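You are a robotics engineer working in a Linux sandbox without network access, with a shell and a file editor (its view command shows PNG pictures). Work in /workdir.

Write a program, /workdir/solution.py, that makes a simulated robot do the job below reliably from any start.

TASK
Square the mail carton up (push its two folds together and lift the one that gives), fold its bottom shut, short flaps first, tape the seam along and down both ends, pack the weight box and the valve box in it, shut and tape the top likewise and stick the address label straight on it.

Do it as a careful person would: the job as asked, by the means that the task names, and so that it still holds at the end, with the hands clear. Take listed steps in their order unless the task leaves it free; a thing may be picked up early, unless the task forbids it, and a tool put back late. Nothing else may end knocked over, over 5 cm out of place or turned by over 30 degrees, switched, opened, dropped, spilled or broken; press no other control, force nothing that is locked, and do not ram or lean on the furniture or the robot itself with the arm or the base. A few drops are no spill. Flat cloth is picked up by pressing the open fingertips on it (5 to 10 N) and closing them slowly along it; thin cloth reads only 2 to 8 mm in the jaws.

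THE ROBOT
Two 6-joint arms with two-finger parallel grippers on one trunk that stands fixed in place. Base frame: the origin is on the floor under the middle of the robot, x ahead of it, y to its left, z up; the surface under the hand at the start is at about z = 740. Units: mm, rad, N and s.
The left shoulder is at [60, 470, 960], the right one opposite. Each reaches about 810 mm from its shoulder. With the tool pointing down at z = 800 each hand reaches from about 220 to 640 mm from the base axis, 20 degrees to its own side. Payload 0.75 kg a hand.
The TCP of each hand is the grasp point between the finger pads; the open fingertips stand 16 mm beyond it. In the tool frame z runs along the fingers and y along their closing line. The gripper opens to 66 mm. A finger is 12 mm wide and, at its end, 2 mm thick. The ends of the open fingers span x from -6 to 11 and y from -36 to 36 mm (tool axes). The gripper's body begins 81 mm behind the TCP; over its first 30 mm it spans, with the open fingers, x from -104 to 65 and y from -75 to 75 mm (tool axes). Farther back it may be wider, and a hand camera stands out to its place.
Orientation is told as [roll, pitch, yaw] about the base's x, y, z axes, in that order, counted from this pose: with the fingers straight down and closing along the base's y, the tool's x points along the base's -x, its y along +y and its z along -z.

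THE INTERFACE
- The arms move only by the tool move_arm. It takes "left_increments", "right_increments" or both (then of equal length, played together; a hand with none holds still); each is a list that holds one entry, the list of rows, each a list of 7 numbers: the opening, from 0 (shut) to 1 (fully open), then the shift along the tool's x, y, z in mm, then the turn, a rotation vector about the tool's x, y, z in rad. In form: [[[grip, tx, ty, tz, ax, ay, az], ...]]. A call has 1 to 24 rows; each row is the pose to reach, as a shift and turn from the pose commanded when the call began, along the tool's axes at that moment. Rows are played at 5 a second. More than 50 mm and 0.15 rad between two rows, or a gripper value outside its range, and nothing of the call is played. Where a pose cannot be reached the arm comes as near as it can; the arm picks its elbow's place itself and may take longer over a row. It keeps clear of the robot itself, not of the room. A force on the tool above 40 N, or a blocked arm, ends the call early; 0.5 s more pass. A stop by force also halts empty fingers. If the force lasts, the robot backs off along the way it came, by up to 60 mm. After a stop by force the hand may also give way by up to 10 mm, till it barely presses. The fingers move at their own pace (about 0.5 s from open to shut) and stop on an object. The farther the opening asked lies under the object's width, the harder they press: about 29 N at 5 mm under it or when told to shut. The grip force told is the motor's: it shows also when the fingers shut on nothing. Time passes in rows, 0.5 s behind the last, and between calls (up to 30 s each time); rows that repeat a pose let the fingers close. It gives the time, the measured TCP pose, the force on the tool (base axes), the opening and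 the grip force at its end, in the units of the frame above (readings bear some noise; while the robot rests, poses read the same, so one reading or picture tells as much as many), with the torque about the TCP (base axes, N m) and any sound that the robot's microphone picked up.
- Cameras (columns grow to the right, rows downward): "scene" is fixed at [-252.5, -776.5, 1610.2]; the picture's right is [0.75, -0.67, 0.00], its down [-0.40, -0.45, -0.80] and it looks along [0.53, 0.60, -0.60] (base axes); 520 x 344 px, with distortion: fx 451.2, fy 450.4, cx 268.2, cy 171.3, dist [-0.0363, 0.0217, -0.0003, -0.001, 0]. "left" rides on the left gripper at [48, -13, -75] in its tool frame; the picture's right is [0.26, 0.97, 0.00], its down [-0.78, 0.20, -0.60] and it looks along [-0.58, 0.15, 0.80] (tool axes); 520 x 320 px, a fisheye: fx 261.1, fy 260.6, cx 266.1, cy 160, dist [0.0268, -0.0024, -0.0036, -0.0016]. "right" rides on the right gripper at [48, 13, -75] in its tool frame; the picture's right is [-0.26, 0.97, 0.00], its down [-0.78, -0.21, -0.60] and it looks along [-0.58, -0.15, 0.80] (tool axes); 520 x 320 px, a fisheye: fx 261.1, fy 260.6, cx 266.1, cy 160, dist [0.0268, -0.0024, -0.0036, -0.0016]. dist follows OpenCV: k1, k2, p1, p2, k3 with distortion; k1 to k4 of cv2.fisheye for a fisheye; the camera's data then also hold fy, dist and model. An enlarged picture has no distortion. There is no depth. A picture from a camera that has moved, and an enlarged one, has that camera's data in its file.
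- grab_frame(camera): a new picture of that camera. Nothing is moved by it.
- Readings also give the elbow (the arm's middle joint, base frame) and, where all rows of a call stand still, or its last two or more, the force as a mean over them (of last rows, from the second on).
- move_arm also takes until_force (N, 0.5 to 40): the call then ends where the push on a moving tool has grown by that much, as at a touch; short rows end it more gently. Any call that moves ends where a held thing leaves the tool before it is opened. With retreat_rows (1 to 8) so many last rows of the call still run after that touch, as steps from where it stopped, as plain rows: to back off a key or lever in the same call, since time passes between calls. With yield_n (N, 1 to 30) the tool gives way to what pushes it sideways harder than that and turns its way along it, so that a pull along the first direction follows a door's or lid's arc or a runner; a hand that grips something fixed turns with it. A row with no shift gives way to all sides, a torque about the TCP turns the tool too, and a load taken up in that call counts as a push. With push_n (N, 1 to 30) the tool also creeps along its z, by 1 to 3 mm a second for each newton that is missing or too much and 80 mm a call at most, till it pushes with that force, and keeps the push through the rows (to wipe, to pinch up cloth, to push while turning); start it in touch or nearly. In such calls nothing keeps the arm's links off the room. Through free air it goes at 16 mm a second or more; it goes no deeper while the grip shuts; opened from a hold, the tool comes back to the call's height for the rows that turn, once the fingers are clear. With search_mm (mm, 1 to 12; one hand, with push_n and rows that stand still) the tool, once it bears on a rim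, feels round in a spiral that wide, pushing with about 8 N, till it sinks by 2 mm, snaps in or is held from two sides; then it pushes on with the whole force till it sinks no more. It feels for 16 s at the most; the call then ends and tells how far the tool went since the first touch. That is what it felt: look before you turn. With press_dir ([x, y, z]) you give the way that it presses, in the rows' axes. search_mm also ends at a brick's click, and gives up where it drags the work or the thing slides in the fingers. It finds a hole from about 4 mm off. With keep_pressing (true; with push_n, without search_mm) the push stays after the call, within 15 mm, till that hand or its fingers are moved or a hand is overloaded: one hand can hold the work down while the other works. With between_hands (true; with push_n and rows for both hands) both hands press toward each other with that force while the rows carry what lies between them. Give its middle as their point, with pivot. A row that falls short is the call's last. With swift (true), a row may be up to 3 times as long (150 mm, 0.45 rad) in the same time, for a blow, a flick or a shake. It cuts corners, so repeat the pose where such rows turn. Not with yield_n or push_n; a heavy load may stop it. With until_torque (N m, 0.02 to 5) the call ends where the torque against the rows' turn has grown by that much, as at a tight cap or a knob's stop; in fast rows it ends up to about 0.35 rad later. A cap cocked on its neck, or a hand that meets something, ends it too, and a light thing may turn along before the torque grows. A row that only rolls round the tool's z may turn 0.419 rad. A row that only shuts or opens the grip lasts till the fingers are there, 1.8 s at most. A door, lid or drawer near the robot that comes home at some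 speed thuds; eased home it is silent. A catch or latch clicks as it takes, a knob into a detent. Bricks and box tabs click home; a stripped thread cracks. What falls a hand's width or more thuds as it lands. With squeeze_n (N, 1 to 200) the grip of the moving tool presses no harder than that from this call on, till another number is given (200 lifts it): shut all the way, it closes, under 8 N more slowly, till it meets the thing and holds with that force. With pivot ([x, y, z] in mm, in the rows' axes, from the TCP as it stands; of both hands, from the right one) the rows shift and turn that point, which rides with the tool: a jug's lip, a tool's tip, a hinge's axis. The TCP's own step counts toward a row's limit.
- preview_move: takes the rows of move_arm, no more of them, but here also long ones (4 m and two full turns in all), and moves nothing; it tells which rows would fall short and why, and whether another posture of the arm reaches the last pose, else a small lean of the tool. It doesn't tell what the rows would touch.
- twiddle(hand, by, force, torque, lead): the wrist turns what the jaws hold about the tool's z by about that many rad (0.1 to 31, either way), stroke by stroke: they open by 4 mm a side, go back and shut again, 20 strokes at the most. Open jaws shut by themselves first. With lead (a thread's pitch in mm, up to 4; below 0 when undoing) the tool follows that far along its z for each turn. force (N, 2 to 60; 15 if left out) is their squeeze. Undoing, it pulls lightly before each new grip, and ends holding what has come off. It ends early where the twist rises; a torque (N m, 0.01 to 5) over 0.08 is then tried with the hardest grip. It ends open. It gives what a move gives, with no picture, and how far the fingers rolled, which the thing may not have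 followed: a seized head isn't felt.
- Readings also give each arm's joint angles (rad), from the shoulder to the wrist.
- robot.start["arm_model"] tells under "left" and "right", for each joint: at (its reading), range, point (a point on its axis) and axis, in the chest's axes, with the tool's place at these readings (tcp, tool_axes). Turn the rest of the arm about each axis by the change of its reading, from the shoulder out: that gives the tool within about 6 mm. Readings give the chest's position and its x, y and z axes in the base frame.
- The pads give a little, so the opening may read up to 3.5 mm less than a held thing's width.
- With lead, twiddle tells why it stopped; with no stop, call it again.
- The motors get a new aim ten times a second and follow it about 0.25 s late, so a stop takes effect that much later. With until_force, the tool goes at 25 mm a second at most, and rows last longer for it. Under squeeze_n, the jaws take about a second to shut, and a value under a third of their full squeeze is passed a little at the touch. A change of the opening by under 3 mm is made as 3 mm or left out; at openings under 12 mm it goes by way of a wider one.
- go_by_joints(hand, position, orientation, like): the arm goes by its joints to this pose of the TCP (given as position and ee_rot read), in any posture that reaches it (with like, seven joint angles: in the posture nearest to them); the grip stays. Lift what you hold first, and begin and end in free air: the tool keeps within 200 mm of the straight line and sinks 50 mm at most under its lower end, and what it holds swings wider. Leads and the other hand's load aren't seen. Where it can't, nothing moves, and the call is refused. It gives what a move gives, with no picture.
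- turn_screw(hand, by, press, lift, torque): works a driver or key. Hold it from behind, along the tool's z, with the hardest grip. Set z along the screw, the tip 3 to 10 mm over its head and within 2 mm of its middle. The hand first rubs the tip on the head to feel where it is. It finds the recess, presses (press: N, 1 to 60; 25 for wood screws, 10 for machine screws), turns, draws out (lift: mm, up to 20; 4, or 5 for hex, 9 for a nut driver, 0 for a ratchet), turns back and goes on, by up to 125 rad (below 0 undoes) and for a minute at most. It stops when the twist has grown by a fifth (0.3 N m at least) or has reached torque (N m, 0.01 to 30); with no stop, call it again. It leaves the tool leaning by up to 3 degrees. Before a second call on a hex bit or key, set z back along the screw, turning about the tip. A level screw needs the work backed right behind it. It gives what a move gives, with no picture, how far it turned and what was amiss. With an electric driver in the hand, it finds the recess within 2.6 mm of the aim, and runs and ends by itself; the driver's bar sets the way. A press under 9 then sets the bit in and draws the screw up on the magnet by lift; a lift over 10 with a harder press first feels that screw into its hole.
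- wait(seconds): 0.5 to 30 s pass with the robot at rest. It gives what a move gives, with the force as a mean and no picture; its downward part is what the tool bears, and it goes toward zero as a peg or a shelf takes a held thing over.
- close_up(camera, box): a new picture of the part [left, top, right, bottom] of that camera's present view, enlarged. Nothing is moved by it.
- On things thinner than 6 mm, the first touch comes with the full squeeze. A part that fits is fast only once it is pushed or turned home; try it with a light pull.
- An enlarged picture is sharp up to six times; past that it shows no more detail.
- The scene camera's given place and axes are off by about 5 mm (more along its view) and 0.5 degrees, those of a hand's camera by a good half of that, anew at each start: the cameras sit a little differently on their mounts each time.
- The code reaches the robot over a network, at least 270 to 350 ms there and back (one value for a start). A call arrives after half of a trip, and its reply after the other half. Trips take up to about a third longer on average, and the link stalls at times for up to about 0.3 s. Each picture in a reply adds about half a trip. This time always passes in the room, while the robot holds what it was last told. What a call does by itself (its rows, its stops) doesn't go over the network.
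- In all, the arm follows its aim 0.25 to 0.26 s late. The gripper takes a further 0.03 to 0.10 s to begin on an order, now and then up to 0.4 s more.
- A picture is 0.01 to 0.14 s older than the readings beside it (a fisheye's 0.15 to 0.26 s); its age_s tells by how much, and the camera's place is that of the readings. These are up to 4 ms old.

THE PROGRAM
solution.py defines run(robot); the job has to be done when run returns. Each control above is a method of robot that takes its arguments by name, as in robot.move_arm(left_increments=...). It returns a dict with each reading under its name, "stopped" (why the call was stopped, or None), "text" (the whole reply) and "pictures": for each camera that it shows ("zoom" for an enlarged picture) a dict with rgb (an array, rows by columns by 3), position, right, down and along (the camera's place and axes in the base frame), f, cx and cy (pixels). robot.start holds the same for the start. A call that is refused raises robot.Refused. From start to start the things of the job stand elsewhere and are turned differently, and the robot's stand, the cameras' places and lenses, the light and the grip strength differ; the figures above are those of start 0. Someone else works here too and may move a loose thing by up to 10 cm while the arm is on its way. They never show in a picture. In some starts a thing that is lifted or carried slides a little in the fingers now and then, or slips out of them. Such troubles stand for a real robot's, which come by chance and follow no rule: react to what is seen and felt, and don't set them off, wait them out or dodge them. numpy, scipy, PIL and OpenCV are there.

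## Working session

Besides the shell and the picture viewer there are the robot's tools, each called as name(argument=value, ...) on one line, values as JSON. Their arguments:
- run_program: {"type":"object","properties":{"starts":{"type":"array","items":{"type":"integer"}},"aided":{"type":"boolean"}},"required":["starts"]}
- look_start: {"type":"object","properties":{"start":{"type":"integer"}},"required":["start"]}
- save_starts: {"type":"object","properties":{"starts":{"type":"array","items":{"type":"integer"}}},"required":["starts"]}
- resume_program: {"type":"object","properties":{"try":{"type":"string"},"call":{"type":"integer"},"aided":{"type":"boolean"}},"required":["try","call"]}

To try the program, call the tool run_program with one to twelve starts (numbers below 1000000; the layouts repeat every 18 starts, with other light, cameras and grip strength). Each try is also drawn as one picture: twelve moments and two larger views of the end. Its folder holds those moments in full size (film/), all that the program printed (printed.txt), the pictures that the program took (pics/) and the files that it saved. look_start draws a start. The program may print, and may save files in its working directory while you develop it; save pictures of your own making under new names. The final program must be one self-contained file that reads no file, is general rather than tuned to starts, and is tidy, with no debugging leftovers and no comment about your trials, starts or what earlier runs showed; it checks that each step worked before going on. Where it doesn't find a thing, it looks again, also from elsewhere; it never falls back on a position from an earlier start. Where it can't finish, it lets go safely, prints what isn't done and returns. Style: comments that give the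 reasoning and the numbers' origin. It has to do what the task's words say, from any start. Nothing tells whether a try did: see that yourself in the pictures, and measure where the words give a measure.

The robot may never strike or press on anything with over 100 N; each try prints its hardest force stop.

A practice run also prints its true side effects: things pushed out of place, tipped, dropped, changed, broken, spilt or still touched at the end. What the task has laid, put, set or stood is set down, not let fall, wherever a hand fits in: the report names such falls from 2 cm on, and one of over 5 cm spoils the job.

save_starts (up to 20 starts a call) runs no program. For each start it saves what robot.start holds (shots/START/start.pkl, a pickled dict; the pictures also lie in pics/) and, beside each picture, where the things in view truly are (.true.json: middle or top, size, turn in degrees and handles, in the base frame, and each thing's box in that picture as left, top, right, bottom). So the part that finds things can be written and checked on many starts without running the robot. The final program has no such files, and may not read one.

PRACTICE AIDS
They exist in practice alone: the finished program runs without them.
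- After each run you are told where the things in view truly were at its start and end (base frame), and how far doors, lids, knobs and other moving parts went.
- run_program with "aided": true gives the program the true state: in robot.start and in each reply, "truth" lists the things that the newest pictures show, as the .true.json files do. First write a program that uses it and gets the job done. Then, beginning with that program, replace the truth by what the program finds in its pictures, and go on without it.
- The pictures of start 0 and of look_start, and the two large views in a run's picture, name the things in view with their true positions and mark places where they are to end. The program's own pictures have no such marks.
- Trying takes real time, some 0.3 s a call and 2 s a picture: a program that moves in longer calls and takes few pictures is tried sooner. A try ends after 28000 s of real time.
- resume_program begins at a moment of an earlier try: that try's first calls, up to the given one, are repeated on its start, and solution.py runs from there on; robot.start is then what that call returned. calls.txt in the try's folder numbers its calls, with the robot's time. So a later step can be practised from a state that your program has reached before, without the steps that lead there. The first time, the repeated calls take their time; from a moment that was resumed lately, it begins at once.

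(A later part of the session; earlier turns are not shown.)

run_program(starts=[9,10,11,12,13,14,15,16,17], aided=true)

```text
start 9: the program ran to its end; ended at 104 s after 42 calls; force stops 0; side effects: none; picture: runs/067_start9/film.png
truly, at the start (base frame, mm): mail carton middle [372.0, -240.0, 742.0], turned -91.0 degrees; weight box middle [263.0, 119.0, 758.0], turned -79.0 degrees; mail carton inside top [327.0, -240.0, 828.0], turned -91.0 degrees; valve box middle [293.0, -25.0, 760.0], turned 91.0 degrees; address label middle [487.0, 9.0, 815.0], turned -58.0 degrees; mail carton back top flap middle [464.0, -411.0, 752.0], turned to 0.0 degrees (shut 90.0, open 0.0); mail carton back wall middle [370.0, -410.0, 752.0], turned to 178.0 degrees (shut 90.0, open 0.0); mail carton front top flap middle [466.0, -241.0, 742.0], turned to 0.0 degrees (shut 90.0, open 0.0); mail carton left top flap middle [462.0, -206.0, 749.0], turned to 0.0 degrees (shut 90.0, open 0.0); label feeder middle [509.0, 23.0, 777.0], turned -58.0 degrees; mail carton left wall middle [372.0, -205.0, 749.0], turned to 2.0 degrees (shut 90.0, open 0.0); mail carton back bottom flap middle [276.0, -409.0, 752.0], turned to 0.0 degrees (shut 90.0, open 0.0); leaflet middle [726.0, -311.0, 873.0], turned -107.0 degrees; mail carton front bottom flap middle [278.0, -239.0, 742.0], turned to 0.0 degrees (shut 90.0, open 0.0); mail carton left bottom flap middle [282.0, -204.0, 749.0], turned to 0.0 degrees (shut 90.0, open 0.0); red tape gun middle [463.0, -683.0, 769.0], turned 19.0 degrees
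truly, at the end (base frame, mm): mail carton middle [372.0, -240.0, 742.0], turned -91.0 degrees; weight box middle [263.0, 119.0, 758.0], turned -79.0 degrees; mail carton inside top [327.0, -240.0, 828.0], turned -91.0 degrees; valve box middle [293.0, -25.0, 760.0], turned 91.0 degrees; address label middle [487.0, 9.0, 815.0], turned -58.0 degrees; mail carton back wall middle [370.0, -410.0, 752.0], turned to 178.0 degrees (shut 90.0, open 0.0); red tape gun middle [463.0, -683.0, 769.0], turned 19.0 degrees; mail carton back bottom flap middle [276.0, -409.0, 752.0], turned to 0.0 degrees (shut 90.0, open 0.0); mail carton back top flap middle [464.0, -411.0, 752.0], turned to 0.0 degrees (shut 90.0, open 0.0); mail carton front bottom flap middle [278.0, -239.0, 742.0], turned to 0.0 degrees (shut 90.0, open 0.0)
truly, parts that move: mail carton back top flap turns from 90 (shut) to 0 (open) degrees: 0 at the start, 0 to 0 on the way, 0 at the end; mail carton back wall turns from 90 (shut) to 0 (open) degrees: 178 at the start, 178 to 178 on the way, 178 at the end; mail carton front top flap turns from 90 (shut) to 0 (open) degrees: 0 at the start, 0 to 0 on the way, 0 at the end; mail carton left top flap turns from 90 (shut) to 0 (open) degrees: 0 at the start, 0 to 0 on the way, 0 at the end; mail carton left wall turns from 90 (shut) to 0 (open) degrees: 2 at the start, 2 to 2 on the way, 2 at the end; mail carton back bottom flap turns from 90 (shut) to 0 (open) degrees: 0 at the start, 0 to 0 on the way, 0 at the end; mail carton front bottom flap turns from 90 (shut) to 0 (open) degrees: 0 at the start, 0 to 0 on the way, 0 at the end; mail carton left bottom flap turns from 90 (shut) to 0 (open) degrees: 0 at the start, 0 to 0 on the way, 0 at the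 end

start 10: the program ran to its end; ended at 104 s after 42 calls; force stops 0; side effects: none; picture: runs/067_start10/film.png
truly, at the start (base frame, mm): weight box middle [363.0, 66.0, 758.0], turned 84.0 degrees; mail carton inside top [392.0, -174.0, 828.0], turned -112.0 degrees; valve box middle [259.0, -11.0, 760.0], turned -98.0 degrees; address label middle [487.0, 87.0, 815.0], turned -77.0 degrees; label feeder middle [512.0, 92.0, 777.0], turned -77.0 degrees; mail carton left bottom flap middle [364.0, -124.0, 749.0], turned to 0.0 degrees (shut 90.0, open 0.0); mail carton back wall middle [369.0, -348.0, 752.0], turned to 178.0 degrees (shut 90.0, open 0.0); mail carton back bottom flap middle [282.0, -312.0, 752.0], turned to 0.0 degrees (shut 90.0, open 0.0); mail carton right wall middle [355.0, -380.0, 745.0], turned to 2.0 degrees (shut 90.0, open 0.0); mail carton back top flap middle [455.0, -383.0, 752.0], turned to 0.0 degrees (shut 90.0, open 0.0); mail carton left wall middle [447.0, -158.0, 749.0], turned to 2.0 degrees (shut 90.0, open 0.0); mail carton front bottom flap middle [347.0, -155.0, 742.0], turned to 0.0 degrees (shut 90.0, open 0.0); mail carton right bottom flap middle [272.0, -346.0, 745.0], turned to -0.0 degrees (shut 90.0, open 0.0); mail carton front top flap middle [520.0, -226.0, 742.0], turned to 0.0 degrees (shut 90.0, open 0.0); mail carton right top flap middle [438.0, -414.0, 745.0], turned to -0.0 degrees (shut 90.0, open 0.0); mail carton left top flap middle [530.0, -192.0, 749.0], turned to 0.0 degrees (shut 90.0, open 0.0)
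truly, at the end (base frame, mm): mail carton middle [433.0, -191.0, 742.0], turned -112.0 degrees; weight box middle [363.0, 66.0, 758.0], turned 84.0 degrees; mail carton inside top [392.0, -174.0, 828.0], turned -112.0 degrees; valve box middle [259.0, -11.0, 760.0], turned -98.0 degrees; address label middle [487.0, 87.0, 815.0], turned -77.0 degrees; red tape gun middle [418.0, -604.0, 769.0], turned 23.0 degrees; mail carton right top flap middle [438.0, -414.0, 745.0], turned to -0.0 degrees (shut 90.0, open 0.0); mail carton right wall middle [355.0, -380.0, 745.0], turned to 2.0 degrees (shut 90.0, open 0.0); mail carton back wall middle [369.0, -348.0, 752.0], turned to 178.0 degrees (shut 90.0, open 0.0); mail carton back top flap middle [455.0, -383.0, 752.0], turned to 0.0 degrees (shut 90.0, open 0.0); mail carton right bottom flap middle [272.0, -346.0, 745.0], turned to -0.0 degrees (shut 90.0, open 0.0); mail carton back bottom flap middle [282.0, -312.0, 752.0], turned to 0.0 degrees (shut 90.0, open 0.0)
truly, parts that move: mail carton left bottom flap turns from 90 (shut) to 0 (open) degrees: 0 at the start, 0 to 0 on the way, 0 at the end; mail carton back wall turns from 90 (shut) to 0 (open) degrees: 178 at the start, 178 to 178 on the way, 178 at the end; mail carton back bottom flap turns from 90 (shut) to 0 (open) degrees: 0 at the start, 0 to 0 on the way, 0 at the end; mail carton right wall turns from 90 (shut) to 0 (open) degrees: 2 at the start, 2 to 2 on the way, 2 at the end; mail carton back top flap turns from 90 (shut) to 0 (open) degrees: 0 at the start, 0 to 0 on the way, 0 at the end; mail carton left wall turns from 90 (shut) to 0 (open) degrees: 2 at the start, 2 to 2 on the way, 2 at the end; mail carton front bottom flap turns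 from 90 (shut) to 0 (open) degrees: 0 at the start, 0 to 0 on the way, 0 at the end; mail carton right bottom flap turns from 90 (shut) to 0 (open) degrees: -0 at the start, -0 to -0 on the way, -0 at the end

start 11: the program ran to its end; ended at 104 s after 42 calls; force stops 0; side effects: none; picture: runs/067_start11/film.png
truly, at the start (base frame, mm): mail carton middle [374.0, -161.0, 742.0], turned -71.0 degrees; weight box middle [400.0, 108.0, 758.0], turned -105.0 degrees; mail carton inside top [332.0, -176.0, 828.0], turned -71.0 degrees; valve box middle [284.0, 93.0, 760.0], turned -54.0 degrees; address label middle [502.0, 153.0, 815.0], turned -82.0 degrees; mail carton left wall middle [362.0, -128.0, 749.0], turned to 2.0 degrees (shut 90.0, open 0.0); mail carton left bottom flap middle [277.0, -158.0, 749.0], turned to 0.0 degrees (shut 90.0, open 0.0); mail carton front bottom flap middle [285.0, -192.0, 742.0], turned to 0.0 degrees (shut 90.0, open 0.0); mail carton left top flap middle [447.0, -98.0, 749.0], turned to 0.0 degrees (shut 90.0, open 0.0); mail carton front top flap middle [462.0, -130.0, 742.0], turned to 0.0 degrees (shut 90.0, open 0.0); mail carton back wall middle [430.0, -321.0, 752.0], turned to 178.0 degrees (shut 90.0, open 0.0); mail carton back bottom flap middle [342.0, -352.0, 752.0], turned to 0.0 degrees (shut 90.0, open 0.0); mail carton back top flap middle [519.0, -290.0, 752.0], turned to 0.0 degrees (shut 90.0, open 0.0); mail carton right wall middle [442.0, -355.0, 745.0], turned to 2.0 degrees (shut 90.0, open 0.0); mail carton right bottom flap middle [357.0, -384.0, 745.0], turned to -0.0 degrees (shut 90.0, open 0.0); leaflet middle [710.0, -152.0, 873.0], turned -79.0 degrees
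truly, at the end (base frame, mm): mail carton middle [374.0, -161.0, 742.0], turned -71.0 degrees; weight box middle [400.0, 108.0, 758.0], turned -105.0 degrees; mail carton inside top [332.0, -176.0, 828.0], turned -71.0 degrees; valve box middle [284.0, 93.0, 760.0], turned -54.0 degrees; address label middle [502.0, 153.0, 815.0], turned -82.0 degrees; red tape gun middle [444.0, -579.0, 769.0], turned 13.0 degrees; mail carton back bottom flap middle [342.0, -352.0, 752.0], turned to 0.0 degrees (shut 90.0, open 0.0); mail carton right wall middle [442.0, -355.0, 745.0], turned to 2.0 degrees (shut 90.0, open 0.0); mail carton back wall middle [430.0, -321.0, 752.0], turned to 178.0 degrees (shut 90.0, open 0.0); label feeder middle [528.0, 157.0, 777.0], turned -82.0 degrees; mail carton back top flap middle [519.0, -290.0, 752.0], turned to 0.0 degrees (shut 90.0, open 0.0)
truly, parts that move: mail carton left wall turns from 90 (shut) to 0 (open) degrees: 2 at the start, 2 to 2 on the way, 2 at the end; mail carton left bottom flap turns from 90 (shut) to 0 (open) degrees: 0 at the start, 0 to 0 on the way, 0 at the end; mail carton front bottom flap turns from 90 (shut) to 0 (open) degrees: 0 at the start, 0 to 0 on the way, 0 at the end; mail carton left top flap turns from 90 (shut) to 0 (open) degrees: 0 at the start, 0 to 0 on the way, 0 at the end; mail carton front top flap turns from 90 (shut) to 0 (open) degrees: 0 at the start, 0 to 0 on the way, 0 at the end; mail carton back wall turns from 90 (shut) to 0 (open) degrees: 178 at the start, 178 to 178 on the way, 178 at the end; mail carton back bottom flap turns from 90 (shut) to 0 (open) degrees: 0 at the start, 0 to 0 on the way, 0 at the end; mail carton back top flap turns from 90 (shut) to 0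 (open) degrees: 0 at the start, 0 to 0 on the way, 0 at the end

start 12: the program ran to its end; ended at 104 s after 42 calls; force stops 0; side effects: none; picture: runs/067_start12/film.png
truly, at the start (base frame, mm): weight box middle [445.0, 105.0, 758.0], turned -110.0 degrees; mail carton inside top [419.0, -115.0, 828.0], turned -92.0 degrees; valve box middle [322.0, 81.0, 760.0], turned -76.0 degrees; address label middle [576.0, 209.0, 815.0], turned -75.0 degrees; mail carton front bottom flap middle [370.0, -114.0, 742.0], turned to 0.0 degrees (shut 90.0, open 0.0); mail carton left bottom flap middle [375.0, -79.0, 749.0], turned to 0.0 degrees (shut 90.0, open 0.0); mail carton back bottom flap middle [365.0, -283.0, 752.0], turned to 0.0 degrees (shut 90.0, open 0.0); mail carton left wall middle [465.0, -81.0, 749.0], turned to 2.0 degrees (shut 90.0, open 0.0); mail carton right bottom flap middle [367.0, -319.0, 745.0], turned to -0.0 degrees (shut 90.0, open 0.0); mail carton back wall middle [458.0, -286.0, 752.0], turned to 178.0 degrees (shut 90.0, open 0.0); label feeder middle [602.0, 215.0, 777.0], turned -75.0 degrees; mail carton left top flap middle [555.0, -84.0, 749.0], turned to 0.0 degrees (shut 90.0, open 0.0); mail carton front top flap middle [557.0, -119.0, 742.0], turned to 0.0 degrees (shut 90.0, open 0.0); mail carton back top flap middle [552.0, -289.0, 752.0], turned to 0.0 degrees (shut 90.0, open 0.0)
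truly, at the end (base frame, mm): mail carton middle [464.0, -117.0, 742.0], turned -92.0 degrees; weight box middle [445.0, 105.0, 758.0], turned -110.0 degrees; mail carton inside top [419.0, -115.0, 828.0], turned -92.0 degrees; valve box middle [322.0, 81.0, 760.0], turned -76.0 degrees; address label middle [576.0, 209.0, 815.0], turned -75.0 degrees; red tape gun middle [456.0, -529.0, 769.0], turned 22.0 degrees; mail carton right bottom flap middle [367.0, -319.0, 745.0], turned to -0.0 degrees (shut 90.0, open 0.0); mail carton back bottom flap middle [365.0, -283.0, 752.0], turned to 0.0 degrees (shut 90.0, open 0.0); mail carton back wall middle [458.0, -286.0, 752.0], turned to 178.0 degrees (shut 90.0, open 0.0); label feeder middle [602.0, 215.0, 777.0], turned -75.0 degrees
truly, parts that move: mail carton front bottom flap turns from 90 (shut) to 0 (open) degrees: 0 at the start, 0 to 0 on the way, 0 at the end; mail carton left bottom flap turns from 90 (shut) to 0 (open) degrees: 0 at the start, 0 to 0 on the way, 0 at the end; mail carton back bottom flap turns from 90 (shut) to 0 (open) degrees: 0 at the start, 0 to 0 on the way, 0 at the end; mail carton left wall turns from 90 (shut) to 0 (open) degrees: 2 at the start, 2 to 2 on the way, 2 at the end; mail carton right bottom flap turns from 90 (shut) to 0 (open) degrees: -0 at the start, -0 to -0 on the way, -0 at the end; mail carton back wall turns from 90 (shut) to 0 (open) degrees: 178 at the start, 178 to 178 on the way, 178 at the end; mail carton left top flap turns from 90 (shut) to 0 (open) degrees: 0 at the start, 0 to 0 on the way, 0 at the end; mail carton front top flap turns from 90 (shut) to 0 (open) degrees: 0 at the start, 0 to 0 on the way, 0 at the end

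start 13: the program ran to its end; ended at 103 s after 42 calls; force stops 0; side effects: none; picture: runs/067_start13/film.png
truly, at the start (base frame, mm): mail carton middle [414.0, 18.0, 742.0], turned -109.0 degrees; weight box middle [336.0, 238.0, 758.0], turned -97.0 degrees; mail carton inside top [372.0, 32.0, 828.0], turned -109.0 degrees; valve box middle [222.0, 144.0, 760.0], turned -97.0 degrees; address label middle [439.0, 237.0, 815.0], turned -67.0 degrees; mail carton back wall middle [360.0, -143.0, 752.0], turned to 178.0 degrees (shut 90.0, open 0.0); mail carton back bottom flap middle [271.0, -113.0, 752.0], turned to 0.0 degrees (shut 90.0, open 0.0); mail carton front bottom flap middle [325.0, 48.0, 742.0], turned to 0.0 degrees (shut 90.0, open 0.0); mail carton left wall middle [425.0, 52.0, 749.0], turned to 2.0 degrees (shut 90.0, open 0.0); mail carton left bottom flap middle [340.0, 80.0, 749.0], turned to 0.0 degrees (shut 90.0, open 0.0); mail carton back top flap middle [449.0, -173.0, 752.0], turned to 0.0 degrees (shut 90.0, open 0.0); label feeder middle [463.0, 247.0, 777.0], turned -67.0 degrees; mail carton front top flap middle [503.0, -12.0, 742.0], turned to 0.0 degrees (shut 90.0, open 0.0); mail carton left top flap middle [510.0, 23.0, 749.0], turned to 0.0 degrees (shut 90.0, open 0.0); red tape gun middle [337.0, -403.0, 769.0], turned 17.0 degrees; leaflet middle [750.0, -130.0, 873.0], turned -91.0 degrees
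truly, at the end (base frame, mm): mail carton middle [414.0, 18.0, 742.0], turned -109.0 degrees; weight box middle [336.0, 238.0, 758.0], turned -97.0 degrees; mail carton inside top [372.0, 32.0, 828.0], turned -109.0 degrees; valve box middle [222.0, 144.0, 760.0], turned -97.0 degrees; address label middle [439.0, 237.0, 815.0], turned -67.0 degrees; red tape gun middle [337.0, -403.0, 769.0], turned 17.0 degrees; label feeder middle [463.0, 247.0, 777.0], turned -67.0 degrees
truly, parts that move: mail carton back wall turns from 90 (shut) to 0 (open) degrees: 178 at the start, 178 to 178 on the way, 178 at the end; mail carton back bottom flap turns from 90 (shut) to 0 (open) degrees: 0 at the start, 0 to 0 on the way, 0 at the end; mail carton front bottom flap turns from 90 (shut) to 0 (open) degrees: 0 at the start, 0 to 0 on the way, 0 at the end; mail carton left wall turns from 90 (shut) to 0 (open) degrees: 2 at the start, 2 to 2 on the way, 2 at the end; mail carton left bottom flap turns from 90 (shut) to 0 (open) degrees: 0 at the start, 0 to 0 on the way, 0 at the end; mail carton back top flap turns from 90 (shut) to 0 (open) degrees: 0 at the start, 0 to 0 on the way, 0 at the end; mail carton front top flap turns from 90 (shut) to 0 (open) degrees: 0 at the start, 0 to 0 on the way, 0 at the end; mail carton left top flap turns from 90 (shut) to 0 (open) degrees: 0 at the start, 0 to 0 on the way, 0 at the end

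start 14: the program ran to its end; ended at 101 s after 42 calls; force stops 0; side effects: none; picture: runs/067_start14/film.png
truly, at the start (base frame, mm): mail carton middle [474.0, -75.0, 742.0], turned -88.0 degrees; weight box middle [413.0, 220.0, 758.0], turned -70.0 degrees; mail carton inside top [429.0, -77.0, 828.0], turned -88.0 degrees; valve box middle [265.0, 31.0, 760.0], turned -89.0 degrees; address label middle [541.0, 166.0, 815.0], turned -106.0 degrees; mail carton back bottom flap middle [387.0, -248.0, 752.0], turned to 0.0 degrees (shut 90.0, open 0.0); mail carton front bottom flap middle [380.0, -79.0, 742.0], turned to 0.0 degrees (shut 90.0, open 0.0); mail carton left bottom flap middle [382.0, -43.0, 749.0], turned to 0.0 degrees (shut 90.0, open 0.0); mail carton right bottom flap middle [393.0, -283.0, 745.0], turned to -0.0 degrees (shut 90.0, open 0.0); label feeder middle [566.0, 159.0, 777.0], turned -106.0 degrees; mail carton back wall middle [481.0, -245.0, 752.0], turned to 178.0 degrees (shut 90.0, open 0.0); mail carton left wall middle [472.0, -40.0, 749.0], turned to 2.0 degrees (shut 90.0, open 0.0); mail carton right wall middle [482.0, -280.0, 745.0], turned to 2.0 degrees (shut 90.0, open 0.0); mail carton left top flap middle [562.0, -36.0, 749.0], turned to 0.0 degrees (shut 90.0, open 0.0); mail carton back top flap middle [575.0, -241.0, 752.0], turned to 0.0 degrees (shut 90.0, open 0.0); mail carton front top flap middle [568.0, -71.0, 742.0], turned to 0.0 degrees (shut 90.0, open 0.0)
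truly, at the end (base frame, mm): mail carton middle [474.0, -75.0, 742.0], turned -88.0 degrees; weight box middle [413.0, 220.0, 758.0], turned -70.0 degrees; mail carton inside top [429.0, -77.0, 828.0], turned -88.0 degrees; valve box middle [265.0, 31.0, 760.0], turned -89.0 degrees; address label middle [541.0, 166.0, 815.0], turned -106.0 degrees; red tape gun middle [481.0, -446.0, 769.0], turned -8.0 degrees; mail carton right bottom flap middle [393.0, -283.0, 745.0], turned to -0.0 degrees (shut 90.0, open 0.0); mail carton back bottom flap middle [387.0, -248.0, 752.0], turned to 0.0 degrees (shut 90.0, open 0.0); mail carton right wall middle [482.0, -280.0, 745.0], turned to 2.0 degrees (shut 90.0, open 0.0); label feeder middle [566.0, 159.0, 777.0], turned -106.0 degrees
truly, parts that move: mail carton back bottom flap turns from 90 (shut) to 0 (open) degrees: 0 at the start, 0 to 0 on the way, 0 at the end; mail carton front bottom flap turns from 90 (shut) to 0 (open) degrees: 0 at the start, 0 to 0 on the way, 0 at the end; mail carton left bottom flap turns from 90 (shut) to 0 (open) degrees: 0 at the start, 0 to 0 on the way, 0 at the end; mail carton right bottom flap turns from 90 (shut) to 0 (open) degrees: -0 at the start, -0 to -0 on the way, -0 at the end; mail carton back wall turns from 90 (shut) to 0 (open) degrees: 178 at the start, 178 to 178 on the way, 178 at the end; mail carton left wall turns from 90 (shut) to 0 (open) degrees: 2 at the start, 2 to 2 on the way, 2 at the end; mail carton right wall turns from 90 (shut) to 0 (open) degrees: 2 at the start, 2 to 2 on the way, 2 at the end; mail carton left top flap turns from 90 (shut) to 0 (open) degrees: 0 at the start, 0 to 0 on the way, 0 at the end

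start 15: the program ran to its end; ended at 101 s after 42 calls; force stops 0; side effects: none; picture: runs/067_start15/film.png
truly, at the start (base frame, mm): mail carton middle [440.0, -15.0, 742.0], turned -90.0 degrees; weight box middle [448.0, 301.0, 758.0], turned 141.0 degrees; mail carton inside top [395.0, -15.0, 828.0], turned -90.0 degrees; valve box middle [328.0, 313.0, 760.0], turned 105.0 degrees; address label middle [565.0, 230.0, 815.0], turned -90.0 degrees; mail carton left bottom flap middle [350.0, 20.0, 749.0], turned to 0.0 degrees (shut 90.0, open 0.0); mail carton front bottom flap middle [346.0, -15.0, 742.0], turned to 0.0 degrees (shut 90.0, open 0.0); mail carton back bottom flap middle [346.0, -185.0, 752.0], turned to 0.0 degrees (shut 90.0, open 0.0); mail carton left wall middle [440.0, 20.0, 749.0], turned to 2.0 degrees (shut 90.0, open 0.0); mail carton right bottom flap middle [350.0, -220.0, 745.0], turned to -0.0 degrees (shut 90.0, open 0.0); mail carton back wall middle [440.0, -185.0, 752.0], turned to 178.0 degrees (shut 90.0, open 0.0); mail carton right wall middle [440.0, -220.0, 745.0], turned to 2.0 degrees (shut 90.0, open 0.0); mail carton left top flap middle [530.0, 20.0, 749.0], turned to 0.0 degrees (shut 90.0, open 0.0); mail carton front top flap middle [534.0, -15.0, 742.0], turned to 0.0 degrees (shut 90.0, open 0.0); label feeder middle [591.0, 230.0, 777.0], turned -90.0 degrees; mail carton back top flap middle [534.0, -185.0, 752.0], turned to 0.0 degrees (shut 90.0, open 0.0)
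truly, at the end (base frame, mm): mail carton middle [440.0, -15.0, 742.0], turned -90.0 degrees; weight box middle [448.0, 301.0, 758.0], turned 141.0 degrees; mail carton inside top [395.0, -15.0, 828.0], turned -90.0 degrees; valve box middle [328.0, 313.0, 760.0], turned 105.0 degrees; address label middle [565.0, 230.0, 815.0], turned -90.0 degrees; red tape gun middle [414.0, -456.0, 769.0], turned 10.0 degrees; label feeder middle [591.0, 230.0, 777.0], turned -90.0 degrees; mail carton right bottom flap middle [350.0, -220.0, 745.0], turned to -0.0 degrees (shut 90.0, open 0.0)
truly, parts that move: mail carton left bottom flap turns from 90 (shut) to 0 (open) degrees: 0 at the start, 0 to 0 on the way, 0 at the end; mail carton front bottom flap turns from 90 (shut) to 0 (open) degrees: 0 at the start, 0 to 0 on the way, 0 at the end; mail carton back bottom flap turns from 90 (shut) to 0 (open) degrees: 0 at the start, 0 to 0 on the way, 0 at the end; mail carton left wall turns from 90 (shut) to 0 (open) degrees: 2 at the start, 2 to 2 on the way, 2 at the end; mail carton right bottom flap turns from 90 (shut) to 0 (open) degrees: -0 at the start, -0 to -0 on the way, -0 at the end; mail carton back wall turns from 90 (shut) to 0 (open) degrees: 178 at the start, 178 to 178 on the way, 178 at the end; mail carton right wall turns from 90 (shut) to 0 (open) degrees: 2 at the start, 2 to 2 on the way, 2 at the end; mail carton left top flap turns from 90 (shut) to 0 (open) degrees: 0 at the start, 0 to 0 on the way, 0 at the end

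start 16: the program ran to its end; ended at 101 s after 42 calls; force stops 0; side effects: none; picture: runs/067_start16/film.png
truly, at the start (base frame, mm): mail carton middle [447.0, -146.0, 742.0], turned -59.0 degrees; weight box middle [490.0, 116.0, 758.0], turned 75.0 degrees; mail carton inside top [409.0, -169.0, 828.0], turned -59.0 degrees; valve box middle [373.0, 102.0, 760.0], turned -76.0 degrees; address label middle [654.0, 144.0, 815.0], turned -92.0 degrees; mail carton front bottom flap middle [367.0, -194.0, 742.0], turned to 0.0 degrees (shut 90.0, open 0.0); mail carton left bottom flap middle [352.0, -162.0, 749.0], turned to 0.0 degrees (shut 90.0, open 0.0); mail carton back bottom flap middle [454.0, -340.0, 752.0], turned to 0.0 degrees (shut 90.0, open 0.0); mail carton left wall middle [429.0, -116.0, 749.0], turned to 2.0 degrees (shut 90.0, open 0.0); mail carton back wall middle [535.0, -292.0, 752.0], turned to 178.0 degrees (shut 90.0, open 0.0); mail carton left top flap middle [506.0, -70.0, 749.0], turned to 0.0 degrees (shut 90.0, open 0.0); mail carton front top flap middle [528.0, -98.0, 742.0], turned to 0.0 degrees (shut 90.0, open 0.0); mail carton back top flap middle [615.0, -243.0, 752.0], turned to 0.0 degrees (shut 90.0, open 0.0); label feeder middle [680.0, 143.0, 777.0], turned -92.0 degrees
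truly, at the end (base frame, mm): mail carton middle [447.0, -146.0, 742.0], turned -59.0 degrees; weight box middle [490.0, 116.0, 758.0], turned 75.0 degrees; mail carton inside top [409.0, -169.0, 828.0], turned -59.0 degrees; valve box middle [373.0, 102.0, 760.0], turned -76.0 degrees; address label middle [654.0, 144.0, 815.0], turned -92.0 degrees; red tape gun middle [570.0, -545.0, 769.0], turned -13.0 degrees; mail carton back bottom flap middle [454.0, -340.0, 752.0], turned to 0.0 degrees (shut 90.0, open 0.0); mail carton back wall middle [535.0, -292.0, 752.0], turned to 178.0 degrees (shut 90.0, open 0.0)
truly, parts that move: mail carton front bottom flap turns from 90 (shut) to 0 (open) degrees: 0 at the start, 0 to 0 on the way, 0 at the end; mail carton left bottom flap turns from 90 (shut) to 0 (open) degrees: 0 at the start, 0 to 0 on the way, 0 at the end; mail carton back bottom flap turns from 90 (shut) to 0 (open) degrees: 0 at the start, 0 to 0 on the way, 0 at the end; mail carton left wall turns from 90 (shut) to 0 (open) degrees: 2 at the start, 2 to 2 on the way, 2 at the end; mail carton back wall turns from 90 (shut) to 0 (open) degrees: 178 at the start, 178 to 178 on the way, 178 at the end; mail carton left top flap turns from 90 (shut) to 0 (open) degrees: 0 at the start, 0 to 0 on the way, 0 at the end; mail carton front top flap turns from 90 (shut) to 0 (open) degrees: 0 at the start, 0 to 0 on the way, 0 at the end; mail carton back top flap turns from 90 (shut) to 0 (open) degrees: 0 at the start, 0 to 0 on the way, 0 at the end

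start 17: the program ran to its end; ended at 101 s after 42 calls; force stops 0; side effects: none; picture: runs/067_start17/film.png
truly, at the start (base frame, mm): mail carton middle [381.0, -145.0, 742.0], turned -53.0 degrees; weight box middle [376.0, 64.0, 758.0], turned 58.0 degrees; mail carton inside top [345.0, -172.0, 828.0], turned -53.0 degrees; valve box middle [257.0, 77.0, 760.0], turned 102.0 degrees; address label middle [541.0, 78.0, 815.0], turned -89.0 degrees; mail carton front bottom flap middle [306.0, -201.0, 742.0], turned to 0.0 degrees (shut 90.0, open 0.0); mail carton left bottom flap middle [288.0, -170.0, 749.0], turned to 0.0 degrees (shut 90.0, open 0.0); mail carton left wall middle [360.0, -117.0, 749.0], turned to 2.0 degrees (shut 90.0, open 0.0); mail carton back bottom flap middle [407.0, -337.0, 752.0], turned to 0.0 degrees (shut 90.0, open 0.0); mail carton back wall middle [483.0, -281.0, 752.0], turned to 178.0 degrees (shut 90.0, open 0.0); mail carton left top flap middle [433.0, -63.0, 749.0], turned to 0.0 degrees (shut 90.0, open 0.0); mail carton front top flap middle [457.0, -89.0, 742.0], turned to 0.0 degrees (shut 90.0, open 0.0); mail carton back top flap middle [558.0, -226.0, 752.0], turned to 0.0 degrees (shut 90.0, open 0.0); red tape gun middle [477.0, -543.0, 769.0], turned 37.0 degrees; label feeder middle [567.0, 79.0, 777.0], turned -89.0 degrees
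truly, at the end (base frame, mm): mail carton middle [381.0, -145.0, 742.0], turned -53.0 degrees; weight box middle [376.0, 64.0, 758.0], turned 58.0 degrees; mail carton inside top [345.0, -172.0, 828.0], turned -53.0 degrees; valve box middle [257.0, 77.0, 760.0], turned 102.0 degrees; address label middle [541.0, 78.0, 815.0], turned -89.0 degrees; red tape gun middle [477.0, -543.0, 769.0], turned 37.0 degrees; mail carton back bottom flap middle [407.0, -337.0, 752.0], turned to 0.0 degrees (shut 90.0, open 0.0); mail carton back wall middle [483.0, -281.0, 752.0], turned to 178.0 degrees (shut 90.0, open 0.0)
truly, parts that move: mail carton front bottom flap turns from 90 (shut) to 0 (open) degrees: 0 at the start, 0 to 0 on the way, 0 at the end; mail carton left bottom flap turns from 90 (shut) to 0 (open) degrees: 0 at the start, 0 to 0 on the way, 0 at the end; mail carton left wall turns from 90 (shut) to 0 (open) degrees: 2 at the start, 2 to 2 on the way, 2 at the end; mail carton back bottom flap turns from 90 (shut) to 0 (open) degrees: 0 at the start, 0 to 0 on the way, 0 at the end; mail carton back wall turns from 90 (shut) to 0 (open) degrees: 178 at the start, 178 to 178 on the way, 178 at the end; mail carton left top flap turns from 90 (shut) to 0 (open) degrees: 0 at the start, 0 to 0 on the way, 0 at the end; mail carton front top flap turns from 90 (shut) to 0 (open) degrees: 0 at the start, 0 to 0 on the way, 0 at the end; mail carton back top flap turns from 90 (shut) to 0 (open) degrees: 0 at the start, 0 to 0 on the way, 0 at the end
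```

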